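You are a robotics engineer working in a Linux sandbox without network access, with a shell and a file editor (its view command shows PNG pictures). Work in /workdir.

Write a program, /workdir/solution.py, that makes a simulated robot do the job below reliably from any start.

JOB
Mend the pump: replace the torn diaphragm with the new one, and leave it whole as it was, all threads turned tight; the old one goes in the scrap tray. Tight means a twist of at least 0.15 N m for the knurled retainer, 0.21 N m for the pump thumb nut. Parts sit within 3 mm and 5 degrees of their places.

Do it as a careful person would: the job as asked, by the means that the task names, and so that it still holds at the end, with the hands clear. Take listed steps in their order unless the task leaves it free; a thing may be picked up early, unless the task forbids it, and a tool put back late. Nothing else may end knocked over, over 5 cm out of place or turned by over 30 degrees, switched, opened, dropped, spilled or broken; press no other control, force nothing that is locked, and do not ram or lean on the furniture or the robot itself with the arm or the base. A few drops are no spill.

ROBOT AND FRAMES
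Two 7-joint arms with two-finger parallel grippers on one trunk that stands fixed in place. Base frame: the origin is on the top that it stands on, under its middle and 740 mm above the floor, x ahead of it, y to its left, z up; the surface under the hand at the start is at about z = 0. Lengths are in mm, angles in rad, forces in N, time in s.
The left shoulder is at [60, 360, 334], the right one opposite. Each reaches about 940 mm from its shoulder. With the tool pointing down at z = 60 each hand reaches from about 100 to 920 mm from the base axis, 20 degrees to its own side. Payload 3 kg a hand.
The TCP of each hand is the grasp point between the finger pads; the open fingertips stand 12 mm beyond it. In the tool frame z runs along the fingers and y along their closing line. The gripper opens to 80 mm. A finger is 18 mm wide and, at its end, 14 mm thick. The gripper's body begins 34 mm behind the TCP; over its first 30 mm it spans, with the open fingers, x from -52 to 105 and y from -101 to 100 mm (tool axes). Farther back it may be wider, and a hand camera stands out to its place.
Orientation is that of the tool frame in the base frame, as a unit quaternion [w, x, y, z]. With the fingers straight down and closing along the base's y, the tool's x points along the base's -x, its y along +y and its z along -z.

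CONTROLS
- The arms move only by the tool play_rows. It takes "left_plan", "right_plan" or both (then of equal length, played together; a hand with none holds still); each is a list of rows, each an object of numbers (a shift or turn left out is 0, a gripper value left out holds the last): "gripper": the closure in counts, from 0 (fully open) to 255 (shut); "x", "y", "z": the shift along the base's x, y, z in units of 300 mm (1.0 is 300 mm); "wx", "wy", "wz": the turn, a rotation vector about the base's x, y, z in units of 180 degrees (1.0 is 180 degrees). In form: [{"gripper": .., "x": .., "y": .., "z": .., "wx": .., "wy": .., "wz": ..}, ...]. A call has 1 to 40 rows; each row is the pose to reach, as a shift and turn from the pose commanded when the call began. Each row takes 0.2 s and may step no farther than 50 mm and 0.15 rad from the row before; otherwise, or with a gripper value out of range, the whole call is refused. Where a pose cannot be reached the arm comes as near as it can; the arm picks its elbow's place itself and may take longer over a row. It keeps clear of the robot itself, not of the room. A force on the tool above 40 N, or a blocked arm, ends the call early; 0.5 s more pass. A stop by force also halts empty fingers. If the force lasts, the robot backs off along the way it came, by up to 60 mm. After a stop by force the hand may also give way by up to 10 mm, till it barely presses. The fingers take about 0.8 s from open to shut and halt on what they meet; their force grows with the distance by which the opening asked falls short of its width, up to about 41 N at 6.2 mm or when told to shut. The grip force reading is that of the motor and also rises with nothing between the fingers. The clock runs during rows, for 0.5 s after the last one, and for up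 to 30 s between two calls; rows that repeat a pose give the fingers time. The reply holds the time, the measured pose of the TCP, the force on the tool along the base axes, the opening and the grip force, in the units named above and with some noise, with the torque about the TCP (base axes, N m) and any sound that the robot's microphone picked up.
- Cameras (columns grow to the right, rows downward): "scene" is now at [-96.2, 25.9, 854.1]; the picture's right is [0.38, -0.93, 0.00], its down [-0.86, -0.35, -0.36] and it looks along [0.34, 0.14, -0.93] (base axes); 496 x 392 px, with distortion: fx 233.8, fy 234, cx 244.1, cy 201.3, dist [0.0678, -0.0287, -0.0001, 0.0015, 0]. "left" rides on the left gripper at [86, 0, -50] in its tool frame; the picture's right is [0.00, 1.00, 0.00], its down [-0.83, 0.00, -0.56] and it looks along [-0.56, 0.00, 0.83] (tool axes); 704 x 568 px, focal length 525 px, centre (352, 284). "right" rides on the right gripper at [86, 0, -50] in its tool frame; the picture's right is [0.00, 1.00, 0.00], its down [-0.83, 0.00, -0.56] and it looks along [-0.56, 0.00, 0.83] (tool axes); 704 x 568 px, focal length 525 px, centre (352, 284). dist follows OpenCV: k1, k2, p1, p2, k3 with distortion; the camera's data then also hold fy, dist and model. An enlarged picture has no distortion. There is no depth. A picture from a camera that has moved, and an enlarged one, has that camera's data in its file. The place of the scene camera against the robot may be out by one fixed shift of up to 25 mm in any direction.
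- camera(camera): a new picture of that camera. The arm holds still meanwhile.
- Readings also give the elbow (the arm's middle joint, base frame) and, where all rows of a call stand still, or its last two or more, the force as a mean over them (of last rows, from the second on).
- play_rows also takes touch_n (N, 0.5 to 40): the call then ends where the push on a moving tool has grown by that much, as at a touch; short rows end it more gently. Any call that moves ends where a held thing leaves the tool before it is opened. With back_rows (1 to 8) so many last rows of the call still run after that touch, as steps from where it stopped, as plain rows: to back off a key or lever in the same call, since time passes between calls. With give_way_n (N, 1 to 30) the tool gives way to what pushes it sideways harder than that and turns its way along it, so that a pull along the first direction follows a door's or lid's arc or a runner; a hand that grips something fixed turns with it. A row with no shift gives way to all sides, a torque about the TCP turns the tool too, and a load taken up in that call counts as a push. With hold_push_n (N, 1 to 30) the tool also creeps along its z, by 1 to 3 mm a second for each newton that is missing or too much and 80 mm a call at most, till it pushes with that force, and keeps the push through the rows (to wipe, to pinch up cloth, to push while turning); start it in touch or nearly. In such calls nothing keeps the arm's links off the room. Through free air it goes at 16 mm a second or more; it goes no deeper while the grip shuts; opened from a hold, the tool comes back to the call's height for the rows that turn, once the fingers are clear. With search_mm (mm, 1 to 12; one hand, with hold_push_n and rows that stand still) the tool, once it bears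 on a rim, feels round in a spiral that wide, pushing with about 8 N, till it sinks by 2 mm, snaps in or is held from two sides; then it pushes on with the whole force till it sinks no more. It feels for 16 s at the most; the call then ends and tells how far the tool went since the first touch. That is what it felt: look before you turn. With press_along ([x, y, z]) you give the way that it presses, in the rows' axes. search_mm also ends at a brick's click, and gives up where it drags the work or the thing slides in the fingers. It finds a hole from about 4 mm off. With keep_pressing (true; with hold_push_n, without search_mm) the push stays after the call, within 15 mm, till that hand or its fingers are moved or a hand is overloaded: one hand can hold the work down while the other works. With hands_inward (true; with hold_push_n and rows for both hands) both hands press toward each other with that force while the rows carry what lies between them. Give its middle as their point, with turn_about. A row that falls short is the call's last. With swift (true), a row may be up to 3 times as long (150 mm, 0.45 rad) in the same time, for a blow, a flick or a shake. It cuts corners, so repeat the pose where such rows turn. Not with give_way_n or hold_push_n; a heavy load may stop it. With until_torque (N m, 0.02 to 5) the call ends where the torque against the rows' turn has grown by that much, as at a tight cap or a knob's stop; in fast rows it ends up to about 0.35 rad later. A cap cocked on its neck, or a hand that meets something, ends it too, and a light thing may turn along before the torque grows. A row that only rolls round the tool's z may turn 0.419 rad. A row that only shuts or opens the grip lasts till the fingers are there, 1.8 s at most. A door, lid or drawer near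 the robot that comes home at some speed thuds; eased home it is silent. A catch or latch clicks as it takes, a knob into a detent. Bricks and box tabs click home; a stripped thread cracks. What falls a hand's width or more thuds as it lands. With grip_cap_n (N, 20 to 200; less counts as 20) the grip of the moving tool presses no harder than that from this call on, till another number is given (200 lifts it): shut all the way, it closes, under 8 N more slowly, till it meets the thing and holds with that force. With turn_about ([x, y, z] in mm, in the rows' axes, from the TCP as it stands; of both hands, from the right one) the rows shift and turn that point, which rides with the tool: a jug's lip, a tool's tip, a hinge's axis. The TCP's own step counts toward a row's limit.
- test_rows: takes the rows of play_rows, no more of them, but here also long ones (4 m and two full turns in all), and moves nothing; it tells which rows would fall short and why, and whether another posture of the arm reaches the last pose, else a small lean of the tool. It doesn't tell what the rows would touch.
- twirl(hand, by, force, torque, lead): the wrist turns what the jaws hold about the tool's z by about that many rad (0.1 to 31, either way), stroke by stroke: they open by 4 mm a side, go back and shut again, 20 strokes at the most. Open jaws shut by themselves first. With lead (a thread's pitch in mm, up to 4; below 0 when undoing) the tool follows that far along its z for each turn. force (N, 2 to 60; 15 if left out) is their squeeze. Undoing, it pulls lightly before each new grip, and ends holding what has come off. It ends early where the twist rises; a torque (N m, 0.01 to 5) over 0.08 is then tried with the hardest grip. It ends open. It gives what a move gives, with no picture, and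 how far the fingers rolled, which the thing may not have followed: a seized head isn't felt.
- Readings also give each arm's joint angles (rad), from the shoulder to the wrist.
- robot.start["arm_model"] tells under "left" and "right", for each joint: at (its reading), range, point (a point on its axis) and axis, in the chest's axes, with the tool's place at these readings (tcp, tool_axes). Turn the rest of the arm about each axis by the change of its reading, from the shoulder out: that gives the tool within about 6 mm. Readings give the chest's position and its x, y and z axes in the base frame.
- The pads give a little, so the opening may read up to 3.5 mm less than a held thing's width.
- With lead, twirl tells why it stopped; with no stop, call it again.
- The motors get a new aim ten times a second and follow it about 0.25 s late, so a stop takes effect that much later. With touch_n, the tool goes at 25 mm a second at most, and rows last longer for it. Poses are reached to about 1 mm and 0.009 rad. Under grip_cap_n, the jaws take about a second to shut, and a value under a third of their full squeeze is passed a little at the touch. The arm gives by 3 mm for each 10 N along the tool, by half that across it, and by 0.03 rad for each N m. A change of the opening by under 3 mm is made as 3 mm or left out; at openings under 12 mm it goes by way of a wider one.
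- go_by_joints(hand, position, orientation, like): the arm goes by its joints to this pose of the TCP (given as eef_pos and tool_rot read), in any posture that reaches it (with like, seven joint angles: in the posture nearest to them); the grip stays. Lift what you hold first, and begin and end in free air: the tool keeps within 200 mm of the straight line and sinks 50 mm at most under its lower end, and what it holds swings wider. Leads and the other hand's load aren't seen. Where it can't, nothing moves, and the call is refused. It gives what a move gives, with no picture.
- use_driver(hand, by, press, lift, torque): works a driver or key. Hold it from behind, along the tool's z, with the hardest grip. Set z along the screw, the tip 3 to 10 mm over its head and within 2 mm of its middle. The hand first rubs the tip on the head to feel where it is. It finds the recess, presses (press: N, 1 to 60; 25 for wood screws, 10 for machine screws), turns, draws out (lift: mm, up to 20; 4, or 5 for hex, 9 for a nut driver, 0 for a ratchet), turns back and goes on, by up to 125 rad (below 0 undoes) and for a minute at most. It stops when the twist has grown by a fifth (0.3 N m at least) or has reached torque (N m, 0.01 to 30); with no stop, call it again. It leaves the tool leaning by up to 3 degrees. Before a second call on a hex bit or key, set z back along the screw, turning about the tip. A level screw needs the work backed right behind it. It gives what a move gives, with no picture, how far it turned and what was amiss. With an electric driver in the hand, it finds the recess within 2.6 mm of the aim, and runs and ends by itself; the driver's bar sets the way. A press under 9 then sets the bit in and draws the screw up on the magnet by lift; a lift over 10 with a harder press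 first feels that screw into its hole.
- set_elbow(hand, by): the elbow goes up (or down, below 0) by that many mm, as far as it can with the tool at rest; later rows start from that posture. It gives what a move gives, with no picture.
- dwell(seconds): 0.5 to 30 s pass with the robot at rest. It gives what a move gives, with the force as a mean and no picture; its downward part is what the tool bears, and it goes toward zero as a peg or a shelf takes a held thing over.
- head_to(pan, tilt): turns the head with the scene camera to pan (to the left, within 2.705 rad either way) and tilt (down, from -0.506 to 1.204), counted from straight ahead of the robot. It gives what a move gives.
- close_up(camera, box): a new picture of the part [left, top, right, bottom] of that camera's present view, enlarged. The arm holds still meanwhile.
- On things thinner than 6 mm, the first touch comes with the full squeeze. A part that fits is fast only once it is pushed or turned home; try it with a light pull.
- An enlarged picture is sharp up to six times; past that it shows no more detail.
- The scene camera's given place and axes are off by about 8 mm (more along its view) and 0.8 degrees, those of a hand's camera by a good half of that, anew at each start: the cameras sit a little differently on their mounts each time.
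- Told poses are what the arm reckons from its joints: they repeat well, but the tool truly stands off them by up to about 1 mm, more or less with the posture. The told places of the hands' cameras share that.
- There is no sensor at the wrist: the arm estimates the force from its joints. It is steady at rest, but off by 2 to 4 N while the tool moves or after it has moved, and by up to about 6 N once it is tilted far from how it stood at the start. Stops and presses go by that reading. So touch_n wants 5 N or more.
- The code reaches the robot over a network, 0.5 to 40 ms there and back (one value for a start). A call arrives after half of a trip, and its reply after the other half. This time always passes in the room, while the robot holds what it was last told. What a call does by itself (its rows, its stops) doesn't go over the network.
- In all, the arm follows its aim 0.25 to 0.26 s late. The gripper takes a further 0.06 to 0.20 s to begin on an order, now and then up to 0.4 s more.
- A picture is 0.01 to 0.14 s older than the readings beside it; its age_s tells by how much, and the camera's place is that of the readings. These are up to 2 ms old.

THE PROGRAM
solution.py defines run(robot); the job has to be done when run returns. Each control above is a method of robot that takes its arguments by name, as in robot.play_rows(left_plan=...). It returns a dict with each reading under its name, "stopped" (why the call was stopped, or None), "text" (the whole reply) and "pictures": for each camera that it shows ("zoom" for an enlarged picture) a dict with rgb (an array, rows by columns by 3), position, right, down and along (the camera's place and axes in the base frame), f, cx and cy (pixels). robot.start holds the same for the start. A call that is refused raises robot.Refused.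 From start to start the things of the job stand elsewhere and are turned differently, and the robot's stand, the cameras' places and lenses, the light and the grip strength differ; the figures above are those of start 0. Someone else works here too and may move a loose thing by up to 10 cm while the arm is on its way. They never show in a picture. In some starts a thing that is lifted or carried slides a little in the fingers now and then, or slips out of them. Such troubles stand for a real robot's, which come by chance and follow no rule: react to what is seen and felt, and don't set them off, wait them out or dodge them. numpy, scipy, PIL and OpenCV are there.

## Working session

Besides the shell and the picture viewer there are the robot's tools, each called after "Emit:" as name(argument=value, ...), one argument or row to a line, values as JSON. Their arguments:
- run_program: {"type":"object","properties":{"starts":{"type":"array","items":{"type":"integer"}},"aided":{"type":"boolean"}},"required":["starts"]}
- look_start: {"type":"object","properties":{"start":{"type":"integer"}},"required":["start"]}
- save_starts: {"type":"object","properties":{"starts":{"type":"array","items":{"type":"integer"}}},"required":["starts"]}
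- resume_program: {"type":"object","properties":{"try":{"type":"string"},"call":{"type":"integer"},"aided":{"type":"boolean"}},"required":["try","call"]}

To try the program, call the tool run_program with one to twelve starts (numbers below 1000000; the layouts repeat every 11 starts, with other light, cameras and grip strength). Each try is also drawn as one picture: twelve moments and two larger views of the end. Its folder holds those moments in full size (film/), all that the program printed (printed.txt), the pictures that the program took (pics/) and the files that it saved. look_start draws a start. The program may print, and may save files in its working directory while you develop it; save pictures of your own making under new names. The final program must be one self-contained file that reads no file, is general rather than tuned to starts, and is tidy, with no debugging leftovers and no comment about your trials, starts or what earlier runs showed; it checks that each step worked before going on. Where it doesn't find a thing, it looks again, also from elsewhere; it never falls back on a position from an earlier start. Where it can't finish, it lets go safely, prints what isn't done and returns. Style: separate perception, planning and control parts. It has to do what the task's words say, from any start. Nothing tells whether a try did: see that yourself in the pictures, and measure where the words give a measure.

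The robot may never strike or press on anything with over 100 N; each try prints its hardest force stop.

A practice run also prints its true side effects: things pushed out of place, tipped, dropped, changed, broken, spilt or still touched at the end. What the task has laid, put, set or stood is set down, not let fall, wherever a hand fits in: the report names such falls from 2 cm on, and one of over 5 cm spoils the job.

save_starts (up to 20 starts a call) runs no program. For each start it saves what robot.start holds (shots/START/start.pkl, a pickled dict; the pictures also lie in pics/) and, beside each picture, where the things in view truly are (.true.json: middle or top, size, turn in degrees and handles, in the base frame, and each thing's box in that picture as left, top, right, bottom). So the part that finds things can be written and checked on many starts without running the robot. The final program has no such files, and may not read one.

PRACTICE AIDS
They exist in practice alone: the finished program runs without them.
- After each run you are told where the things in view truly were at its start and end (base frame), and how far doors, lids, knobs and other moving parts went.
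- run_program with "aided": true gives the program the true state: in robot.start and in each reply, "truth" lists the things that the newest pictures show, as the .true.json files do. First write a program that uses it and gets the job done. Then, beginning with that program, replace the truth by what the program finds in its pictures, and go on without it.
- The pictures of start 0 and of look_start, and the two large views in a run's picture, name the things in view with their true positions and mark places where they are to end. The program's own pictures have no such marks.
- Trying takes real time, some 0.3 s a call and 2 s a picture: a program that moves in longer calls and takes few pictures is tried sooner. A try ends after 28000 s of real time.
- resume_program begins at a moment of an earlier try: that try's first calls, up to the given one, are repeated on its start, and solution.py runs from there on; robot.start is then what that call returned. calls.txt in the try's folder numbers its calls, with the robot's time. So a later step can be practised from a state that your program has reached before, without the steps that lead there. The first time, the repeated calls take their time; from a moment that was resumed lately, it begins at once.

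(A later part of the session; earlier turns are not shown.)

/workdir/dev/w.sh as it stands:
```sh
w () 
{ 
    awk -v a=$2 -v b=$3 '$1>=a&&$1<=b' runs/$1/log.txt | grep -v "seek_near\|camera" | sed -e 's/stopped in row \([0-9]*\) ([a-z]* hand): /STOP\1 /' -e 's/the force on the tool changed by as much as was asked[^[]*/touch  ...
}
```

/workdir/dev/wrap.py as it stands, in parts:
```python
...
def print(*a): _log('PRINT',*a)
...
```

```bash
cd /workdir; . dev/w.sh; w 038_start124 360 452 200 50; ls runs/038_start126/pics | awk 'NR>=1' | tail -150 | head -5; python3 - <<'E'
from PIL import Image
import glob
fs=['runs/038_start124/film/06_256s.png','runs/038_start124/film/07_358s.png','runs/038_start124/film/08_456s.png']
ims=[Image.open(f) for f in fs]; print([i.size for i in ims])
W=sum(i.width for i in ims);H=ims[0].height
o=Image.new('RGB',(W,H));x=0
for i in ims:o.paste(i,(x,0));x+=i.width
o.save('/tmp/a.png')
E
ls runs/038_start126/film
```

```text
 361.1 #167 r 4 [216.1 103.5 129.2] y-60.4 t0.0 F [0.2 0.8 0.6] w 69.7 
 364.6 #168 r 15 t [216.9 103.6 99.2] y-60.4 t0.0 F [-1.0 -1.4 1.0] w 69.7 
 365.5 #169 r 1 [217.2 103.6 99.4] y-60.5 t0.0 F [-0.2 -1.1 0.9] w 56.0 
 365.5 took [-0.3 0.0 -17.4] y0.0 t0.0
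 367.4 #170 r 7 [216.3 103.9 185.2] y-60.4 t0.0 F [-1.1 0.8 -4.2] w 56.0 
 367.4 park chamber plate
 369.1 #172 r 14 [287.8 -86.6 184.8] y-60.3 t0.3 F [-1.2 1.0 -1.2] w 47.6 STOP6 the held thing left the tool; the commanded pose is now the [0.763 -0.316 0.127 2.85 0.077 0.604 -1.269]
 369.1 PRINT Trouble: the chamber plate slipped out of the fingers.
 369.1 recover chamber plate
 370.2 #173 r 2 [287.8 -86.6 184.7] y-60.3 t0.3 F [-1.1 1.3 -1.6] w 69.7 
 371.2 review_pump chamber plate
 373.4 #177 r 8 [216.2 103.6 179.4] y-60.5 t0.1 F [1.5 0.6 2.0] w 69.7 
 374.2 #178 set_ r 0 [216.3 103.4 179.4] y-60.5 t0.1 F [1.5 0.7 2.0] w 69.7 ['right hand out of reach approached as far as the arm can: row 1'] [0.883 0.075 0.361 2.426 -0.045 0.649 -0.808]
 375.7 #180 set_ r 0 [216.3 103.5 179.4] y-60.5 t0.1 F [1.5 0.7 1.9] w 69.7 ['right hand out of reach approached as far as the arm can: row 1'] [0.883 0.075 0.361 2.424 -0.045 0.649 -0.808]
 380.5 #182 r 21 [169.4 -134.9 355.3] y179.9 t33.9 F [-0.4 2.2 -1.8] w 69.7 [0.579 -0.74 0.166 2.658 0.471 1.698 0.625]
 381.4 #183 r 2 [169.4 -134.5 355.2] y180.0 t34.0 F [-0.5 2.2 -1.9] w 69.7 
 381.4 find scrap tray [76.5 -160.9 0.0] y3.4 t0.0 TRUTH [78.0 -159.0 0] y-87 tNone [ -1.5 -2.2 -11.7]
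 381.4 locate chamber plate
 383.6 #186 r 7 [330.8 -86.4 354.9] y179.6 t34.1 F [-2.2 1.0 -0.6] w 69.7 
 383.6 HINT [211.8 -52.6 0.0] y-58.0 t0.0 0.53
 387.8 #189 r 16 [230.7 -14.2 217.0] y-116.4 t33.9 F [0.4 0.6 -0.5] w 69.7 [0.735 0.045 0.379 2.3 -0.014 1.393 0.014]
 388.6 #190 set_ r 0 [230.7 -14.2 217.0] y-116.4 t33.9 F [0.4 0.6 -0.5] w 69.7 ['right hand out of reach approached as far as the arm can: row 1'] [0.735 0.045 0.379 2.3 -0.012 1.393 0.014]
 393.4 #194 r 17 [254.3 -90.7 212.9] y-41.8 t5.8 F [-0.2 0.7 -1.9] w 69.7 [0.826 -0.476 0.175 2.885 -0.03 0.742 -1.408]
 398.2 #197 r 21 [155.9 -41.2 212.5] y169.2 t5.5 F [-0.7 -1.2 -1.0] w 69.7 [0.607 -0.576 0.705 2.848 0.613 0.873 0.984]
 399.1 #198 r 2 [155.9 -41.2 212.3] y169.4 t5.6 F [-0.7 -1.1 -1.1] w 69.7 
 400.3 #199 set_ r 0 [155.9 -41.4 212.7] y169.5 t5.5 F [-0.4 -1.1 -0.1] w 69.7 ['right hand out of reach approached as far as the arm can: row 1'] [0.918 -0.492 0.368 2.871 0.379 0.787 1.152]
 400.3 FALLEN chamber plate 3 [212. -53.] [216.2 -51.3 3.1] y-58.6 t9.2 mid [215.2 -52. 11. ] sup 0.74 tint 0.99 [([216.0 -50.0 12.0] -58.0 171)]
 408.6 #201 set_ r 0 [155.9 -41.4 212.7] y169.5 t5.6 F [-0.4 -1.2 -0.1] w 69.7 ['right hand out of reach approached as far as the arm can: row 1'] [0.918 -0.492 0.368 2.871 0.38 0.789 1.15]
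 413.1 #203 r 20 [216.1 -8.6 216.7] y-91.0 t34.1 F [1.2 -1.1 -1.8] w 69.7 [0.916 0.023 0.323 2.33 -0.183 1.367 -0.222]
 417.1 #206 r 17 [270.0 -68.9 212.8] y-16.6 t5.7 F [-1.4 1.7 -1.1] w 69.7 [0.946 -0.396 0.028 2.838 -0.133 0.67 -1.778]
 421.9 #209 r 21 [159.6 -66.3 212.4] y-165.5 t5.7 F [0.9 0.4 -1.7] w 69.7 [0.749 -0.586 0.524 2.897 0.468 0.888 0.614]
 422.9 #210 r 2 [159.5 -66.0 212.4] y-165.3 t5.7 F [1.2 -0.2 -1.7] w 69.7 
 423.9 #211 set_ r 0 [159.6 -66.3 212.6] y-165.3 t5.7 F [-0.3 -0.1 -1.8] w 69.7 ['right hand out of reach approached as far as the arm can: row 1'] [0.906 -0.552 0.349 2.908 0.347 0.852 0.702]
 423.9 FALLEN chamber plate 3 [215. -52.] [216.2 -51.0 3.3] y-58.6 t9.2 mid [215.1 -51.7 11.2] sup 0.70 tint 0.96 [([216.0 -50.0 12.0] -58.0 171)]
 423.9 pick_up chamber plate
 423.9 shove chamber plate
 435.5 #214 r 10 [164.3 5.5 92.3] y-148.7 t0.1 F [0.0 -1.7 0.3] w 69.7 [0.799 0.075 0.466 2.784 -0.12 0.293 0.833]
 436.3 #215 set_ r 0 [164.3 5.5 92.4] y-148.7 t0.0 F [0.0 -1.8 0.3] w 69.7 ['right hand out of reach approached as far as the arm can: row 1'] [0.798 0.075 0.466 2.784 -0.119 0.293 0.833]
 437.8 #216 r 1 [164.3 5.5 92.4] y-148.7 t0.0 F [0.0 -1.7 0.3] w 0.0 
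 438.7 #217 r 2 [164.3 5.5 92.4] y-148.7 t0.0 F [0.0 -1.8 0.4] w 0.0 
 447.3 #218 r 40 t [165.5 5.6 12.6] y-148.7 t0.1 F [-1.1 0.9 1.6] w 0.0 
 449.8 #219 r 10 t [190.8 -37.4 13.8] y-148.8 t0.2 F [-2.7 1.8 3.1] w 0.0 
 451.5 #220 r 6 [189.7 -35.0 92.9] y-148.8 t0.0 F [0.0 0.6 -1.9] w 0.0 
 451.5 PRINT Trouble: the chamber plate had to be shoved into the open.
 451.5 recover chamber plate
331_right.json
331_right.png
358_right.json
358_right.png
393_right.json
[(640, 400), (640, 400), (640, 400)]
00_0s.png
01_54s.png
02_79s.png
03_124s.png
04_194s.png
05_278s.png
06_349s.png
07_490s.png
08_671s.png
09_876s.png
10_971s.png
11_1121s.png
```

View /tmp/a.png

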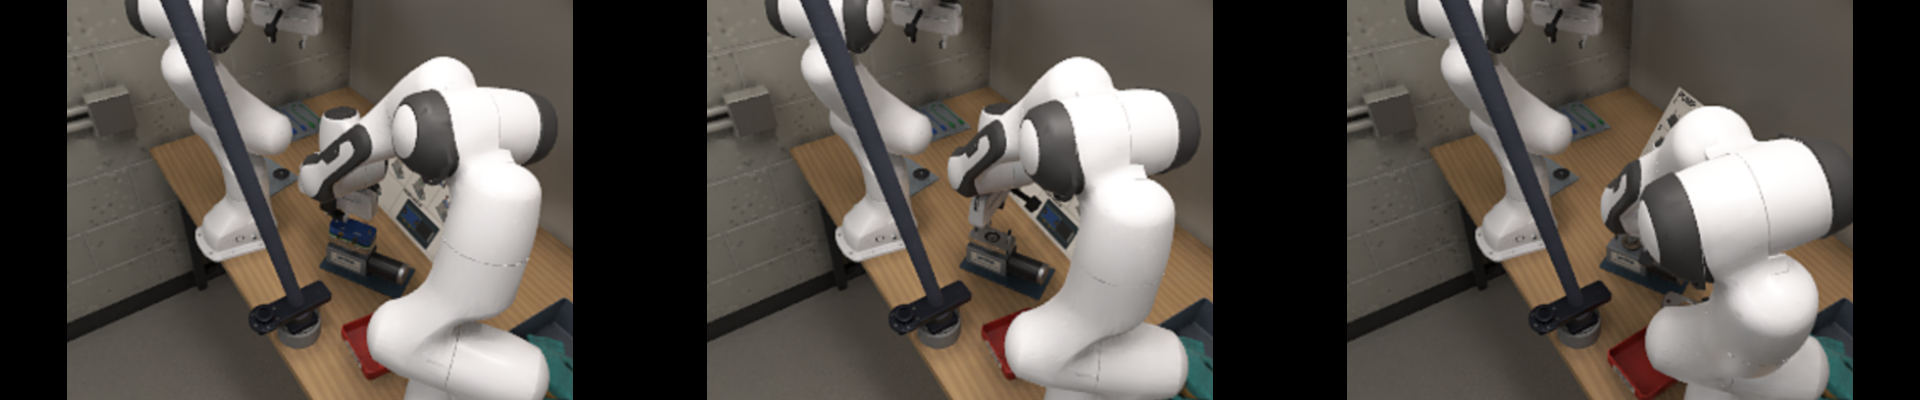

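```bash
cd /workdir; cp -r src src_038; cat src/d_plan.py | head -330
```

```text
# --------------------------------------------------------------------------------------------
# Planning
# --------------------------------------------------------------------------------------------

BASES = {"left": np.array([60.0, 360.0]), "right": np.array([60.0, -360.0])}
TRAVEL = 185.0      # a hand at this height, and what it holds, passes over the pump
OVERHEAD = 335.0    # and at this one over everything
HOVER = 80.0        # from so far above, the camera looks straight at what is then gripped
PLAY = 14.0         # how much wider than a part the fingers open
WHEELING_LAG = 2.5  # by so much the pump falls short of a run
LEANS = (-0.85, 0.48)  # so far a hand on the table may lean from its camera, and toward it
ALL_TURNS = np.pi / 8 * np.arange(-7, 9)
MAST_CLEARANCE = 85.0
BY_END = leaning(level((-38, 0), 15.5), LEANS[0])  # a grip on a plate, in its frame
ROBOT_ZONE = 170.0  # behind this x stand only the arms and the mast, which the robot itself avoids
CAMERA, CAMERA_AXIS = np.array([86.0, 0.0, 50.0]), np.array([-0.561, 0.0, -0.828])
FOREARM = np.array([(-60.0, 130.0, -30.0)])  # where it bulges, from the wrist, with x away from the base


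@lru_cache
def hand_shape(opening):
    """A hand's body, box, camera and fingers."""
    outer = opening / 2 + 14
    fingers = [(-outer, 14 - outer), (outer - 14, outer)] if opening else [(-outer, outer)]
    return Shape([Solid(box(-22, 22, -101, 101), 34, 150), Solid(box(-52, -22, -15, 15), 46, 150),
                  Solid(box(70, 105, -25, 25), 45, 150)]
                 + [Solid(box(-9, 9, *span), -FINGERTIP, 34) for span in fingers])


def finger_points(opening):
    return np.array([(x, side * (opening / 2 + y), z) for x in (-9, 9) for side in (1, -1)
                     for y, z in ((0, -FINGERTIP), (7, -FINGERTIP), (14, -FINGERTIP), (20, 10))])


def palm_points():
    """Points on the outside of a hand's body, of its box and camera, and of the wrist."""
    body = list(product((-22, 22), np.linspace(-101, 101, 9), [34]))
    body += product((-22, 22), np.linspace(-101, 101, 5), [95])
    mounted = [(x, y, 45) for x in (-52, 70, 105) for y in (-25, 25)]
    return np.vstack([body, mounted] + [lifted(circle(52, corners=8), z) for z in (150, 240, 320)])


def hand_points(opening):
    return np.vstack([finger_points(opening), palm_points()])


def carry_all(poses, points):
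    poses = np.asarray(poses)
    return np.einsum("nij,mj->nmi", poses[:, :3, :3], points) + poses[:, None, :3, 3]


def shortfall(have, want):
    return np.maximum(0.0, np.subtract(want, have)) ** 2


def floor_gap(floor, points, taper=0.0):
    """The least gap of some points to the walls and to unknown things."""
    return np.where(points[..., 0] > ROBOT_ZONE, floor.gaps(points, taper), np.inf).min(-1)


def table_gap(pose, opening):
    """How far a hand may still sink before it is too near the table."""
    fingers, palm = (carry(pose, points)[:, 2].min() for points in (finger_points(opening), palm_points()))
    return min(fingers - 0.6, palm - 5)


def is_among(pose, poses, within=10.0):
    return any(distance(pose[:3, 3], other[:3, 3]) < within and angle_between(pose, other) < 0.2
               for other in poses)


def nearness(gap):
    return 4 * shortfall(gap, 10) + 200 * shortfall(gap, 4)


def crowding(floor, things, points):
    """For each set of points, a cost for coming near unknown ground or the things."""
    known = sum(nearness(thing.gaps(points).min(-1)) for thing in things)
    return known + shortfall(floor_gap(floor, points), 20)


def hovering(grip, height=HOVER):
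    return grip @ frame((0, 0, height))


def grip_on_pump(pump, part):
    seat = pump.seat_of(part)
    return at_height(seat, max(part.lowest, seat[2, 3] + part.grip))


def looking_at(place, reach, yaw=np.pi, lean=0.595):
    """The hand's pose that aims its camera at a place; at the usual lean, from straight above."""
    return leaning(level(place, 0, yaw), -lean) @ frame(-CAMERA - reach * CAMERA_AXIS)


def forearm_gap(floor, base, pose):
    wrist = carry(pose, (0, 0, 210))
    return floor_gap(floor, carry(level(wrist, wrist[2], bearing(place_of(pose) - base)), FOREARM))


def with_room(floor, base, poses):
    return [pose for pose in poses
            if min(floor.gaps(carry(pose, hand_points(80))).min(), forearm_gap(floor, base, pose)) > 10]


def plan_lookouts(floor, base, place):
    """Poses from which to look for a thing: aimed at a place, then round about it."""
    poses = [looking_at(place + offset, 445, yaw, lean)
             for yaw, lean in ((np.pi, 0.595), (-1.8, 0.45), (np.pi, 0.0), (1.2, 0.2))
             for offset in ((0, 0), (130, 60), (60, -140), (-90, 0))]
    return with_room(floor, base, poses)


def plan_close_looks(floor, pump, base, point, aside):
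    """Poses from which to see a point from several sides, the near ones first."""
    facing = bearing(base - point[:2]) + aside
    sides = ((0, 0.595), (1.3, 0.1), (-1.3, 0.1), (0, 0.1),
             (2.3, 0.1), (-2.3, 0.1), (1.3, 0.595), (-1.3, 0.595))
    poses = [raised(looking_at(point, reach, facing + turn, lean), point[2])
             for reach in (290, 445) for turn, lean in sides]
    return with_room(floor, base, [pose for pose in poses if pump.shows([point], carry(pose, CAMERA))[0]])


def is_for_right_hand(place):
    """Whether the right hand gets to a place on the table, past the left arm's base."""
    return distance(place, BASES["right"]) < 780 and distance(place, BASES["left"]) > 240


def beside_base(base, azimuth, radius, z, lean=0.0):
    """A hand's pose by its bearing and distance from a base, with the camera on the far side."""
    return leaning(level(base + radius * heading(azimuth), z, azimuth), lean)


def lean_at(radius):
    """How far a hand has to lean at some distance from its base."""
    return np.clip((230 - radius) / 400, 0, 0.2)


def plan_close_views(base, part):
    """Poses from which to see a part that lies close by a base."""
    azimuth, radius = bearing(place_of(part.pose) - base), distance(place_of(part.pose), base)
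    outlook = beside_base(base, azimuth, radius + 55, 75, lean_at(radius) / 2)
    return [turned(outlook, 0.4), turned(outlook, -0.4),
            beside_base(base, azimuth, radius + 15, 52, lean_at(radius))]


def plan_close_grips(base, part):
    """Poses in which to grip a part on or by the spares board, those most across its axis first."""
    way, height = part.middle[:2] - base, part.middle[2]
    lean, ground = lean_at(np.linalg.norm(way)), BOARD_TOP * (height > BOARD_TOP - 1)
    z = max(height + 3, ground + FINGERTIP + 0.6 + 5 * lean)
    grips = [leaning(level(part.middle, z, bearing(way) + turn), lean) for turn in (0, 0.2, -0.2, 0.4, -0.4)]
    return sorted(grips, key=lambda grip: round(abs(grip[:3, 1] @ part.pose[:3, 2]), 2))


def wheeled(pose, turn, run):
    """Where the pump stands after a turn about its tail and a run along its length."""
    return turned(pose @ frame(Pump.TAIL), turn) @ frame((run, 0, 0) - Pump.TAIL)


def wheeling_path(pose, moves, turn_step=0.05, run_step=10.0):
    """The pump's poses along some moves, each of them a turn or a run."""
    path = [pose]
    for turn, run in moves:
        count = int(np.ceil(max(abs(turn) / turn_step, abs(run) / run_step)))
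        path += [wheeled(path[-1], turn * k / count, run * k / count) for k in range(1, count + 1)]
    return path


def cost_of_wheeling(floor, tray, pose, moves):
    """A cost for how near the pump and the hand on it come to other things on their way."""
    path = wheeling_path(pose, moves, 0.1, 25.0)
    corners, hands = (carry_all(path, points) for points in
                      (Pump.SOLE, carry(Pump.MOTOR_GRIP, hand_points(80))))
    return np.max(crowding(floor, [tray], corners) + crowding(floor, [tray], hands)
                  + 2 * shortfall(tray.gaps(corners).min(1), 20))


def plan_way_out(floor, tray, home):
    """Moves that bring the pump to where the right hand has room to turn on its nuts."""
    swing = lifted(circle(108, corners=24), TRAVEL)

    def cost_of_place(turn, run):
        pose = wheeled(home, turn, run)
        nuts = carry(pose, [(STUD_X, 0, 0), (-STUD_X, 0, 0)])
        return (shortfall(np.linalg.norm(nuts[:, :2] - BASES["left"], axis=1).min(), 252)
                + shortfall(np.linalg.norm(nuts, axis=1).min(), 238)
                + 1e4 * shortfall(0.5, abs(wrapped(yaw_of(pose) + 1.35)))
                + 0.1 * crowding(floor, [], (nuts[:, None] + swing).reshape(-1, 3))
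                + 10 * abs(turn) + 0.1 * run + 30 * bool(turn or run))

    places = sorted((cost_of_place(turn, run), turn, run)
                    for turn in 0.05 * np.arange(-30, 31) for run in range(0, 300, 6))
    least, moves = np.inf, []
    for cost, turn, run in places:
        if cost >= least:
            break
        cost += cost_of_wheeling(floor, tray, home, [(turn, 0), (0, run)])
        if cost < least:
            least, moves = cost, [move for move in ((turn, 0), (0, run)) if any(move)]
    return moves


def plan_way_back(floor, tray, pose, home):
    """Moves that bring the pump to its home: make room if need be, aim it, run it, turn it straight."""
    def way_after(first):
        start = wheeled(pose, 0, first)
        way = carry(inverse(start), carry(home, Pump.TAIL))[:2] - Pump.TAIL[:2]
        aim = wrapped(bearing(way), period=np.pi) if abs(way[1]) > 1.0 else 0.0
        run = way @ heading(aim)
        return [(0, first), (aim, 0), (0, run + np.clip(run, -WHEELING_LAG, WHEELING_LAG)),
                (wrapped(yaw_of(home) - yaw_of(pose) - aim), 0)]

    def cost(moves):
        return cost_of_wheeling(floor, tray, pose, moves) + 2000 * moves[1][0] ** 2 + 2 * abs(moves[0][1])

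    return min(map(way_after, range(-80, 45, 5)), key=cost)


def plan_spot(floor, things, part, shape):
    """A pose on the table with room for a shape, and for the hand that lays the part there."""
    spots = np.array([level((x, y), 0, yaw) for x in range(280, 700, 8) for y in range(-230, 0, 10)
                      for yaw in (-1.57, -1.87, -1.27)
                      if 345 < distance((x, y), BASES["right"]) < 700])
    hand = hand_points(part.width + PLAY) + (0, 0, max(part.grip, FINGERTIP))
    body = np.vstack([shape.points[::10], shape.face[::2] * (0.7, 0.3, 0)]) * (1, 1, 0)
    cost = crowding(floor, things, carry_all(spots, np.vstack([hand, body])))
    return spots[np.argmin(cost + 0.5 * spots[:, 0, 3] + 20 * np.abs(spots[:, 0, 0]))]


def assess(floor, things, poses, opening, hover=HOVER):
    """For each pose that a hand comes down to, the least gap to anything, and a cost for coming near."""
    hands = carry_all(poses, np.vstack([hand_points(opening), palm_points() + (0, 0, hover)]))
    edges = np.vstack([carry(thing.pose, thing.shape.points[::3]) for thing in things])
    known = [thing.gaps(hands, from_above=True).min(1) for thing in things]
    known.append(hand_shape(opening).gaps(carry_all(inverse(poses), edges)).min(1))
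    unknown, mast = floor_gap(floor, hands, 0.5), np.linalg.norm(hands[..., :2], axis=2).min(1)
    costs = (sum(map(nearness, known)) + shortfall(mast, MAST_CLEARANCE)
             + shortfall(floor_gap(floor, hands), 20) + 200 * shortfall(unknown, 0))
    return np.min(known + [unknown], 0), costs


def awkwardness(floor, base, pose):
    """A cost for a pose in which the arm is cramped or twisted, or its forearm lacks room."""
    outward = bearing(place_of(pose) - base)
    wrist, beyond = carry(pose, [(0, 0, 210), (0, 0, 600)])
    roll = wrapped(yaw_of(pose) - outward - np.sign(base[1]) * 2.35)
    return (shortfall(distance(wrist[:2], base), 310)
            + 4 * shortfall((beyond[:2] - base) @ heading(outward), 310)
            + 500 * shortfall(2.0, abs(roll)) + 4 * shortfall(forearm_gap(floor, base, pose), 40))


def rank_poses(floor, things, base, poses, opening, liking):
    """A hand's poses in the order to try them, without those that lack room which others have."""
    gaps, costs = assess(floor, things, poses, opening)
    order = np.argsort(costs + liking + [awkwardness(floor, base, pose) for pose in poses])
    return [poses[index] for index in order if gaps[index] > min(gaps.max(), 0) - 4]


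def possible_grips(part):
    """The hand's poses round a part, each with a cost for the work that is left to do after it.

    The fingers close across the part's axis.  For a part that is astray the hand may also lean
    about their closing line; as a last resort it takes a small part from above as that lies.
    """
    half, flat = part.shape.top / 2, abs(part.pose[2, 2])
    turns = (0, np.pi) if part.period or flat < 0.8 else ALL_TURNS
    slides = (0, -16, 16, -33, 33) if part.period and part.astray else (0,)
    leans = np.pi / 30 * np.arange(1, 4 if part.period else 31) if part.astray else []
    for turn, slide in product(turns, slides):
        middle = part.pose @ level((slide, 0), half, turn)
        cost = (600 if part.period else 20) * abs(turn) + 40 * abs(slide)
        yield hovering(middle, part.grip - half), cost
        for lean in np.r_[leans, np.negative(leans)]:
            left_over = abs(lean - np.clip(lean, *LEANS))
            yield (raised(leaning(middle, lean), flat * (part.grip - half)),
                   cost + 400 + 300 * abs(lean) + 3000 * left_over)
    if part.thread and flat < 0.95:
        for turn in ALL_TURNS:
            yield level(part.middle, part.middle[2], turn), 5000


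def plan_grips(floor, things, base, part):
    """The hand's poses in which to grip a part that lies about, the best first."""
    opening, poses, liking = part.width + PLAY, [], []
    for pose, cost in possible_grips(part):
        rise = max(0.0, -table_gap(pose, opening))
        if tilt_of(pose) > -LEANS[0] or rise > 8:
            continue
        overlap = part.middle[2] + FINGERTIP - pose[2, 3] - rise
        for more in [0] + [more for more in (4, 8) if part.astray and more <= overlap + 0.5]:
            poses.append(raised(pose, rise + more))
            liking.append(cost + 600 * tilt_of(pose) ** 2 + 30 * (rise + more) ** 2)
    return poses and rank_poses(floor, things, base, poses, opening, liking)


def pushing_poses(part, angle):
    """The poses of a shut hand behind a part, to push it toward an angle, each with a cost."""
    edges = carry(part.pose, part.shape.points)
    back = ((edges - part.middle)[:, :2] @ heading(angle)).min() - 19
    for aside, turn, lean, z in product((0, 13, -13) if part.period else (0, 4, -4), (np.pi / 2, -np.pi / 2),
                                        (0, 0.2, -0.2, 0.4, -0.4, -0.6), (0.7, 7)):
        pose = leaning(level(part.middle, 0, angle) @ level((back, aside), 0, turn), lean)
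        pose = raised(pose, z - carry(pose, finger_points(0))[:, 2].min())
        if z < edges[:, 2].max() - 3 and table_gap(pose, 0) > 0:
            yield pose, 20 * abs(aside) + 500 * abs(lean) + 10 * z


def plan_pushes(floor, things, base, part):
    """Ways for a hand to shove a part to where it is easier to grip, the best first."""
    def hindrance(shift):
        grips = [level(part.middle + shift, max(part.grip, FINGERTIP), yaw + turn)
                 for turn in ((0, np.pi) if part.period else ALL_TURNS)]
        return min(assess(floor, things, grips, part.width + PLAY)[1]
                   + [awkwardness(floor, base, grip) for grip in grips])

    yaw = yaw_of((part if part.period else things[0]).pose)
    core, worth, pushes = carry(part.pose, part.shape.core), hindrance(0) / 2 - 200, []
    for angle, run in product(yaw + (ALL_TURNS[3::4] if part.period else ALL_TURNS[1::2]), (50, 100, 150)):
        way = np.outer(np.linspace(0, run, 5), (*heading(angle), 0))
        left = hindrance(way[-1])
        if left < worth and all(thing.gaps(core + way[:, None]).min() > -2 for thing in things):
            for pose, cost in pushing_poses(part, angle):
                gaps, costs = assess(floor, things, [shifted(pose, shift) for shift in way], 0)
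                if gaps.min() > -2:
                    cost += left + 3 * run + costs.max() + awkwardness(floor, base, pose)
                    pushes.append((cost, [pose, shifted(pose, way[-1])]))
    return [way for _, way in sorted(pushes, key=lambda push: push[0])]
```

```bash
cd /workdir; cat src/f_job.py | head -520
```

```text
# --------------------------------------------------------------------------------------------
# The job
#
# The pump stands too near the left arm's base for a hand to work on it, so the right hand wheels
# it out first and puts it back at the end.  Only the left hand reaches the spares board.
# --------------------------------------------------------------------------------------------

def persist(action, recovery=None, attempts=8):
    """Do something; after trouble, set things right and do it again."""
    for attempt in range(attempts):
        try:
            if attempt and recovery:
                recovery()
            return action()
        except Trouble as trouble:
            print(f"Trouble: {trouble}.")
    raise Lost("that went wrong too often")


class Job:
    RESTS = {"left": level((330, 610), 380, -2.54), "right": level((400, -430), 330, np.pi)}
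    SURVEYS = [level((470, -130), 400, np.pi), looking_at((300, -120), 490), looking_at((250, 170), 490)]
    PUMP_AREA, TRAY_AREA = level((180, 220), 0, -1.57), level((160, -110))
    BOARD_AREA, BOARD_LOOKOUT = level((200, 490), SPARE_HEIGHT), level((330, 610), 330, 0.79)
    BOARD_LEVELS = (SPARE_HEIGHT, BOARD_TOP, 0)
    HUB, CROSSING = (225, 45), level((400, 250), 340, np.pi)
    HAND_OVER_ROOM = ring(48, 4, 25)
    PATIENCE = 3000.0  # after so many seconds, nothing more is searched for

    def __init__(self, robot):
        self.left, self.right = Arm(robot, "left"), Arm(robot, "right")
        self.nuts = [make_nut(x) for x in (STUD_X, -STUD_X)]
        self.covers = self.nuts + make_plates() + [make_retainer()]
        self.torn = make_diaphragm("torn diaphragm", BROWN, self.nuts[0])
        self.spare = make_diaphragm("new diaphragm", GREY, self.nuts[0])
        self.pump, self.tray = Pump(self.covers + [self.torn]), make_tray()
        self.floor = Floor()
        self.lying, self.obstacles, self.surveys = [], [], []
        self.tried, self.sighted, self.rooms = [], [], []
        self.home = self.home_view = None
        self.wheeled = False

    def steps(self):
        """What there is to do, in order."""
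        def moving(verb, part, deliver):
            return f"{verb} the {part.name}", partial(self.transfer, self.right, part, deliver)

        return ([("bring the pump within reach", self.bring_out)]
                + [moving("take off", part, self.park) for part in self.covers]
                + [("scrap the torn diaphragm", self.discard), ("fetch the new diaphragm", self.fetch)]
                + [moving("fit", part, self.fit) for part in [self.spare] + self.covers[::-1]]
                + [(f"check the twist of the {nut.name}", partial(self.retighten, nut))
                   for nut in self.nuts[::-1]]
                + [("put the pump back in its place", self.bring_home)])

    # Getting about and looking

    def things(self, besides=None):
        """What is known to stand on the table, without the parts at a given pose."""
        return [self.pump, self.tray] + self.obstacles + [
            part for part in self.lying
            if besides is None or distance(place_of(part.pose), place_of(besides)) > 15]

    def travel(self, arm, goal, then=(), tries=8):
        """Go to a pose from which the hand also reaches some further ones."""
        arm.unwind()
        arm.straighten()
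        for route in plan_routes(self.floor, arm.path_through, arm.aim, goal)[:tries]:
            if arm.reaches(route + list(then)):
                arm.move(route)
                arm.straighten()
                return arm.settle()
        raise Unreachable(f"the {arm.side} arm has no way to {np.round(goal[:3, 3])}")

    def has_tried(self, pose):
        """Whether a like pose was tried since a hand last took or laid something."""
        return is_among(pose, self.tried)

    def approach_way(self, arm, ways, height=HOVER, top=TRAVEL):
        """Go to hover over the start of the first way that the hand can go and rise from; gives that way."""
        for way in sorted(ways, key=lambda way: self.has_tried(way[0]))[:24]:
            self.tried.append(way[0])
            with suppress(Unreachable):
                self.travel(arm, hovering(way[0], height), way + [at_height(way[-1], top)],
                            tries=8 if len(ways) == 1 else 3)
                return way
        raise Trouble(f"the {arm.side} arm does not reach {np.round(ways[0][0][:3, 3])}")

    def approach(self, arm, poses, **heights):
        return self.approach_way(arm, [[pose] for pose in poses], **heights)[0]

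    def view_from(self, arm, pose):
        self.travel(arm, pose)
        return arm.look()

    def views_from(self, arm, poses):
        for pose in poses:
            with suppress(Unreachable):
                yield self.view_from(arm, pose)

    def find(self, arm, thing, guesses, radius, views=(), finder=seek):
        """Find a thing in some views, else in new ones; gives the view that shows it."""
        lookouts = plan_lookouts(self.floor, arm.base, place_of(guesses[0]))
        for view in chain(views, self.views_from(arm, lookouts)):
            sighting = best_of(finder(view, thing, guess, radius) for guess in guesses)
            if sighting:
                thing.pose = sighting.pose
                return view
        raise Lost(f"the {thing.name} is nowhere to be seen")

    def expect(self, view, thing, radius=12.0, heights=()):
        """Renew the pose of a thing that should be about where it was."""
        guesses = [at_height(thing.pose, z) for z in heights] or [thing.pose]
        sighting = best_of(seek_near(view, thing, guess, radius) for guess in guesses)
        if not sighting:
            raise Trouble(f"the {thing.name} is not as expected")
        thing.pose = sighting.pose

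    def measure(self, arm, thing, views):
        """Learn from several views just where a thing is, and how the camera sits."""
        mount, error, pose = arm.eye.mount, arm.eye.error, thing.pose
        for _ in range(2):
            sightings = list(filter(None, (seek_near(view, thing, pose, 25) for view in views)))
            pose = calibrate(sightings, thing, pose[2, 3]) if sightings else pose
        if sum(bool(confirm(view, thing, pose)) for view in views) < 3:
            arm.eye.mount, arm.eye.error = mount, error
            raise Trouble(f"the views of the {thing.name} do not agree")
        thing.pose = pose

    def withdraw(self, arm):
        """Bring a hand up into free air; it keeps a part that it carries."""
        if not arm.held and arm.opening < 60:
            arm.release(arm.opening + PLAY + arm.SQUEEZE)
        if arm.folding:
            arm.move([at_height(arm.aim, max(arm.aim[2, 3], 45))], 5.0)
            if arm.folding == 1:
                arm.move([arm.pose_at(arm.FOLDED)], 35.0)
            arm.fold([share for share in (0.8, 0.6, 0.4, 0.2) if share < arm.folding] + [0.0])
        elif arm.aim[2, 3] < TRAVEL:
            arm.rise(TRAVEL)

    def rest(self, arm):
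        self.withdraw(arm)
        if arm is self.left and arm.aim[1, 3] < self.CROSSING[1, 3]:
            self.travel(arm, self.CROSSING)
        self.travel(arm, self.RESTS[arm.side])

    # Moving the pump

    def map_floor(self):
        self.floor = Floor()
        self.floor.note(self.surveys, [(self.pump.shape, self.home), (self.tray.shape, self.tray.pose)])

    def survey(self):
        arm = self.right
        self.surveys = [self.view_from(arm, pose) for pose in self.SURVEYS]
        arm.eye.learn_table(self.surveys)
        view = self.find(arm, self.pump, [self.PUMP_AREA], 160, self.surveys[:0:-1], first_sight)
        if not self.wheeled:
            self.home, self.home_view = self.pump.pose, view
        self.find(arm, self.tray, [self.TRAY_AREA], 120, self.surveys[1:])
        self.map_floor()

    def wheel(self, moves):
        arm, grip = self.right, self.pump.pose @ Pump.MOTOR_GRIP
        hub, over = level(self.HUB, TRAVEL, yaw_of(grip)), at_height(grip, TRAVEL - 10)
        self.travel(arm, hub)
        for _ in range(3):
            if arm.reaches([over, grip]):
                break
            arm.raise_elbow(-60)
        arm.play([80.0])
        arm.move([over])
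        arm.descend(grip, 48)
        arm.grasp(Pump.MOTOR_WIDTH)
        self.wheeled = True
        wheel_pump(arm, self.pump, moves)
        arm.move([at_height(arm.aim, TRAVEL - 10), turned(hub, yaw_of(arm.aim) - yaw_of(hub))])

    def bring_out(self):
        def attempt():
            self.survey()
            moves = plan_way_out(self.floor, self.tray, self.pump.pose)
            if moves:
                self.wheel(moves)
            above = at_height(self.pump.pose, 230)
            self.measure(self.right, self.pump,
                         [self.view_from(self.right, turned(above, turn)) for turn in (1.2, 0, -1.2)])

        persist(partial(self.rest, self.left))
        persist(attempt, partial(self.withdraw, self.right))
        home = seek_near(self.home_view, self.pump, self.home, 20)
        tray = seek_near(self.surveys[1], self.tray, self.tray.pose, 20)
        self.home = home.pose if home else self.home
        self.tray.pose = tray.pose if tray else self.tray.pose
        self.map_floor()
        self.home_view, self.surveys = None, []

    def bring_home(self):
        def attempt():
            for tolerance in tolerances:
                self.find(arm, pump, [pump.pose], 120, [self.view_from(arm, self.SURVEYS[-1])])
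                error = inverse(self.home) @ pump.pose
                if max(np.linalg.norm(place_of(error)), 60 * abs(yaw_of(error))) < tolerance:
                    return
                self.wheel(plan_way_back(self.floor, self.tray, pump.pose, self.home))
            raise Trouble("the pump is not back in its place")

        arm, pump, tolerances = self.right, self.pump, iter((2, 2.5, 5, 12, 20, 30))
        persist(attempt, partial(self.withdraw, arm))

    # Moving parts

    def transfer(self, arm, part, deliver):
        def attempt():
            if part in self.pump.parts:
                self.take_off(part)
            elif part is self.torn and self.tray.holds(part.middle) and not part.dropped:
                return
            elif arm is self.left and part.astray and is_for_right_hand(part.middle[:2]):
                return
            elif arm is self.left and distance(place_of(part.pose), arm.base) < 330:
                self.pick_up_close(arm, part)
            else:
                self.pick_up(arm, part)
            deliver(arm, part)

        persist(attempt, partial(self.recover, arm, part), attempts=16)

    def recover(self, arm, part):
        """End with empty fingers, knowing where the part, the pump and the tray are."""
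        self.withdraw(arm)
        held = arm.held
        if held:
            self.park(arm, part)
        if arm is self.right:
            self.review_pump(part)
        astray = not held and part not in self.pump.parts
        if arm is self.right and (astray or part is self.torn):
            with suppress(Lost):
                self.find(arm, self.tray, [self.tray.pose], 120)
        if astray and arm is self.left and is_for_right_hand(place_of(part.pose)):
            self.rest(arm)
            with suppress(Lost):
                self.locate(self.right, part, places=20)
            self.rest(self.right)
            astray = part not in self.lying
        if astray:
            self.locate(arm, part)

    def review_pump(self, part):
        """Find the pump anew, unless something hides it, and see whether a part is on it."""
        arm, pump = self.right, self.pump
        self.withdraw(arm)
        view = self.view_from(arm, hovering(grip_on_pump(pump, part)))
        others = pump.without(part)
        pumps = [Pump(others), Pump(others + [part])]
        sighting = best_of(seek_near(view, each, pump.pose) for each in pumps)
        if not sighting:
            lookout = self.view_from(arm, self.SURVEYS[-1])
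            sighting = best_of(seek(lookout, each, pump.pose, 130) for each in pumps)
        if sighting:
            shift, pump.pose = distance(place_of(sighting.pose), place_of(pump.pose)), sighting.pose
            if shift > 15:
                raise Trouble("the pump has been moved")
        if on_pump(view, pump, part, seated=False):
            self.forget(part)
            pump.assemble(others + [part])
        elif part in pump.parts:
            part.pose = at_height(pump.seat_of(part), 0)
            pump.assemble(others)

    def forget(self, part):
        self.lying = [other for other in self.lying if other is not part]

    def suspects(self, arm, part):
        """Places at which a part may lie that has gone astray, the likeliest first."""
        def allowed(points):
            weights = np.interp(self.floor.gaps(points), (-20, 0), (0.15, 1.0))
            for place in places:
                weights[np.linalg.norm(points[..., :2] - place, axis=-1) < 30] = 0
            return weights

        last, places = level(place_of(part.pose), 0, yaw_of(part.pose)), []
        nooks = [*carry(self.pump.pose, Pump.NOOKS)[:, :2], place_of(self.tray.pose), place_of(last)]
        nooks += [place_of(other.pose) for other in self.lying]
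        nooks.sort(key=partial(distance, place_of(last)))
        for view in self.views_from(arm, plan_lookouts(self.floor, arm.base, place_of(last))):
            for thing in [self.pump] + self.lying:
                view.cover(thing.shape, thing.pose)
            hint = hints(view, part, last, 330, allowed)[0]
            if hint.support > 0.1:
                nooks.insert(int(hint.support < 0.45), place_of(hint.pose))
            for place in nooks[:4]:
                if all(distance(place, other) > 20 for other in places):
                    places.append(place)
                    yield place
            del nooks[:4]

    def examine(self, arm, part, place, aside=0.0):
        """Look for a part from several sides of a place."""
        things = self.things()
        point = np.r_[place, heights_over(things, place, 0).max() + 12]
        poses = plan_close_looks(self.floor, self.pump, arm.base, point, aside)
        views = list(islice(self.views_from(arm, poses), 3))
        return seek_fallen(views, part, place, things) if len(views) > 1 else Sighting(part.pose, 0.0, [])

    def search(self, arm, part, most):
        """Examine one place after the other for a part; gives the views that show it.

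        A doubtful sighting gets a second look from other sides, and counts for less where the
        part was believed to be before.  Any sighting counts for less on unknown ground.  The
        more places are examined, the less is asked of the best sighting.
        """
        def worth(sighting):
            middle = part.middle_at(sighting.pose)
            before = sum(distance(middle, other) < 8 for other in self.sighted)
            return (sighting.support - 0.1 * (self.floor.gaps(middle[None])[0] < -5)
                    - 0.06 * before * (sighting.support < 0.72))

        sightings = []
        for count, place in enumerate(islice(self.suspects(arm, part), most)):
            if arm.clock > self.PATIENCE:
                raise Lost(f"the search for the {part.name} takes too long")
            sighting = self.examine(arm, part, place)
            if 0.38 < sighting.support < 0.75:
                second = self.examine(arm, part, part.middle_at(sighting.pose)[:2], aside=0.45)
                sighting = second if second.matches else sighting
            sightings += [sighting] * int(sighting.support > 0.5 - 0.005 * most)
            if max(map(worth, sightings), default=0) > max(0.48, 0.6 - 0.015 * count):
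                break
        if not sightings:
            raise Lost(f"the {part.name} is nowhere to be seen")
        best = max(sightings, key=worth)
        part.pose = best.pose
        self.sighted.append(part.middle)
        return [match.view.behind([]) for match in best.matches]

    def locate(self, arm, part, places=40):
        """Find a part that has fallen or been moved, the room round it, and what it has knocked aside."""
        self.forget(part)
        views = []
        if arm is self.left and not is_for_right_hand(place_of(part.pose)):
            with suppress(Lost):
                views = [self.find(arm, part, [at_height(part.pose, z) for z in self.BOARD_LEVELS], 200)]
        views = views or self.search(arm, part, places)
        part.astray = True
        self.lying.append(part)
        self.floor.note(views, [(thing.shape, thing.pose) for thing in self.things()], part.middle[:2], 150)
        for other in [each for each in self.lying if each not in (part, self.torn)]:
            if any(is_gone(view, other) for view in views):
                with suppress(Lost):
                    self.locate(arm, other, places=4)

    def take_off(self, part):
        arm, pump = self.right, self.pump
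        self.approach(arm, [grip_on_pump(pump, part)])
        arm.play([part.width + PLAY])
        view = arm.look()
        self.expect(view, pump)
        if not on_pump(view, pump, part, seated=False):
            raise Trouble(f"the {part.name} is not on the pump")
        arm.descend(grip_on_pump(pump, part))
        part.pose = pump.seat_of(part)
        if part.thread:
            Spanner(arm, part, part.pose).undo()
            part.pose = raised(arm.pose, -part.grip)
        else:
            arm.grasp(part.width)
        arm.take(part)
        pump.assemble(pump.without(part))
        self.withdraw(arm)

    def uncover(self, arm, part):
        """Take away a plate in whose opening a part has come to lie."""
        for plate in [other for other in self.lying if other.walls and other is not part]:
            if plate.holds(part.middle):
                plate.stand = None
                self.transfer(arm, plate, self.park)
                raise Trouble(f"the {plate.name} had to be lifted off the {part.name}")

    def pick_up(self, arm, part):
        if part.astray and part.thread:
            self.uncover(arm, part)
        things = [thing for thing in self.things(None if part.astray else part.pose) if thing is not part]
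        grips = plan_grips(self.floor, things, arm.base, part)
        if part.astray and (not grips or self.has_tried(grips[0])
                            or assess(self.floor, things, grips[:1], part.width + PLAY)[0] < 0):
            pushes = [way for way in plan_pushes(self.floor, things, arm.base, part)
                      if not self.has_tried(way[0])]
            if pushes:
                self.shove(arm, part, pushes)
                raise Trouble(f"the {part.name} had to be shoved into the open")
        if not grips:
            raise Lost(f"the {part.name} lies so that no hand can grip it")
        grip = self.approach(arm, grips)
        arm.play([part.width + PLAY])
        if not part.astray:
            grip = inverse(part.pose) @ grip
            self.expect(arm.look(), part)
            grip = part.pose @ grip
        self.lift(arm, part, grip, HOVER if part.astray else 30)

    def shove(self, arm, part, pushes):
        start, end = self.approach_way(arm, pushes)
        shift = end[:3, 3] - start[:3, 3]
        arm.play([0.0])
        arm.descend(start, HOVER)
        arm.play(arm.path_through([shifted(arm.aim, shift)], 5.0), touch_n=12.0)
        part.pose = shifted(part.pose, (*(place_of(arm.pose) - place_of(start)), 0))
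        arm.move([hovering(shifted(arm.aim, -0.05 * shift))])

    def pick_up_close(self, arm, part):
        arm.play([80.0])
        self.travel(arm, arm.pose_at(arm.STRETCHED))
        arm.fold((0.5, 1.0))
        views = [arm.look()]
        for pose in plan_close_views(arm.base, part):
            arm.move([pose])
            views.append(arm.look())
        if arm.eye.error > 2:
            self.measure(arm, part, views)
        else:
            sighting = seek_fallen(views[1:], part, part.middle[:2], [])
            if sighting.support < 0.35:
                raise Trouble(f"the {part.name} is not as expected")
            part.pose = sighting.pose
        grip = min(plan_close_grips(arm.base, part), key=self.has_tried)
        self.tried.append(grip)
        self.lift(arm, part, grip, 18)

    def lift(self, arm, part, grip, gently):
        arm.descend(grip, gently, spare=5.0 if tilt_of(part.pose) < 0.1 else 2.0)
        if arm.is_square_to(part):
            arm.grasp(part.width)
        else:
            arm.grasp(part.shape.top, part.width + 4)
        arm.take(part)
        self.forget(part)
        self.tried, self.sighted, part.astray = [], [], False
        self.withdraw(arm)

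    def lay(self, arm, part, pose, resting):
        """Lower a part to where it rests at this height with the hand at this pose, and let go."""
        arm.move([raised(pose, 14)])
        arm.lower(raised(pose, -min(resting + 4, table_gap(pose, part.width + PLAY))))
        early = arm.pose[2, 3] - pose[2, 3]
        if early > 11:
            self.obstacles.append(Thing("something", part.shape, part.colour, 0, pose @ arm.hold))
            part.stand = None
            raise Trouble(f"something is in the way of the {part.name}")
        part.pose = level(place_of(arm.pose @ arm.hold), resting if early > -2.5 else 0,
                          yaw_of(arm.pose @ arm.hold))
        arm.release(part.width + PLAY)
        self.lying.append(part)
        self.tried = []

    def spot_for(self, part):
        """Where to lay a part: on its stand, else on the table, clear of where the spare changes hands."""
        if part.stand in self.lying and not part.stand.astray:
            return raised(part.stand.pose, part.stand.shape.top)
        stand, things = self.spare.stand, self.things()
        if stand in self.lying:
            things.append(Thing("hand-over", self.HAND_OVER_ROOM, GREY, 0, stand.pose))
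        return plan_spot(self.floor, things, part, self.HAND_OVER_ROOM if part is stand else part.shape)

    def park(self, arm, part):
        """Lay a part aside.  One that is held too far askew is set on its edge and left to tip."""
        spot = self.spot_for(part)
        poses = plan_layings(self.floor, self.things(spot), arm.base, part, spot, arm.hold)
        cramped = assess(self.floor, self.things(spot), poses[:1], part.width + PLAY)[0] < 2
        if tilt_of(arm.hold) > (0.04 if cramped else 0.35):
            spot = at_height(spot, 0)
            poses = plan_tippings(self.floor, self.things(), arm.base, part, arm.hold)
        if arm is self.left and arm.aim[1, 3] > self.CROSSING[1, 3]:
            self.travel(arm, self.CROSSING)
        pose = self.approach(arm, poses)
        self.lay(arm, part, pose, spot[2, 3])
        arm.move([raised(arm.aim, 25), hovering(pose)])
        if tilt_of(pose @ arm.hold) > 0.15:
            raise Trouble(f"the {part.name} may not stand upright yet")
        self.expect(arm.look(), part)
        if arm is self.left:
            part.pose = turned(part.pose, yaw_of(spot) - yaw_of(part.pose))

    def scrap(self, arm, part):
        things = [thing for thing in self.things() if thing is not self.tray]
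        poses = plan_scrapping(self.floor, things, arm.base, self.tray, arm.hold)
        pose = inverse(self.tray.pose) @ self.approach(arm, poses, height=2 * HOVER, top=HOVER)
        lookout = arm.aim
        self.expect(arm.look(), self.tray)
        pose = self.tray.pose @ pose
        arm.move([raised(pose, 50), raised(pose, 14)])
        arm.lower(pose)
        part.pose, part.dropped = level(place_of(arm.pose @ arm.hold), TRAY_FLOOR), False
        arm.release(part.width + 8)
        self.lying.append(part)
        arm.move([raised(pose, 50), lookout])
        view = arm.look()
        self.expect(view, self.tray)
        self.expect(view, part, 25)
        if not self.tray.holds(part.middle):
            raise Trouble(f"the {part.name} is not in the tray")

    def discard(self):
        try:
            self.transfer(self.right, self.torn, self.scrap)
        except Lost:
            if self.right.held or not self.tray.holds(self.torn.middle):
                raise
            print("The torn diaphragm has fallen into the tray and stays as it lies.")

    def fetch(self):
        arm = self.left
        persist(partial(self.rest, self.right))
        view = persist(partial(self.view_from, arm, self.BOARD_LOOKOUT))
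        arm.eye.learn_table([view])
        self.find(arm, self.spare, [self.BOARD_AREA], 150, [view], first_sight)
        self.transfer(arm, self.spare, self.park)
        persist(partial(self.rest, arm))
```

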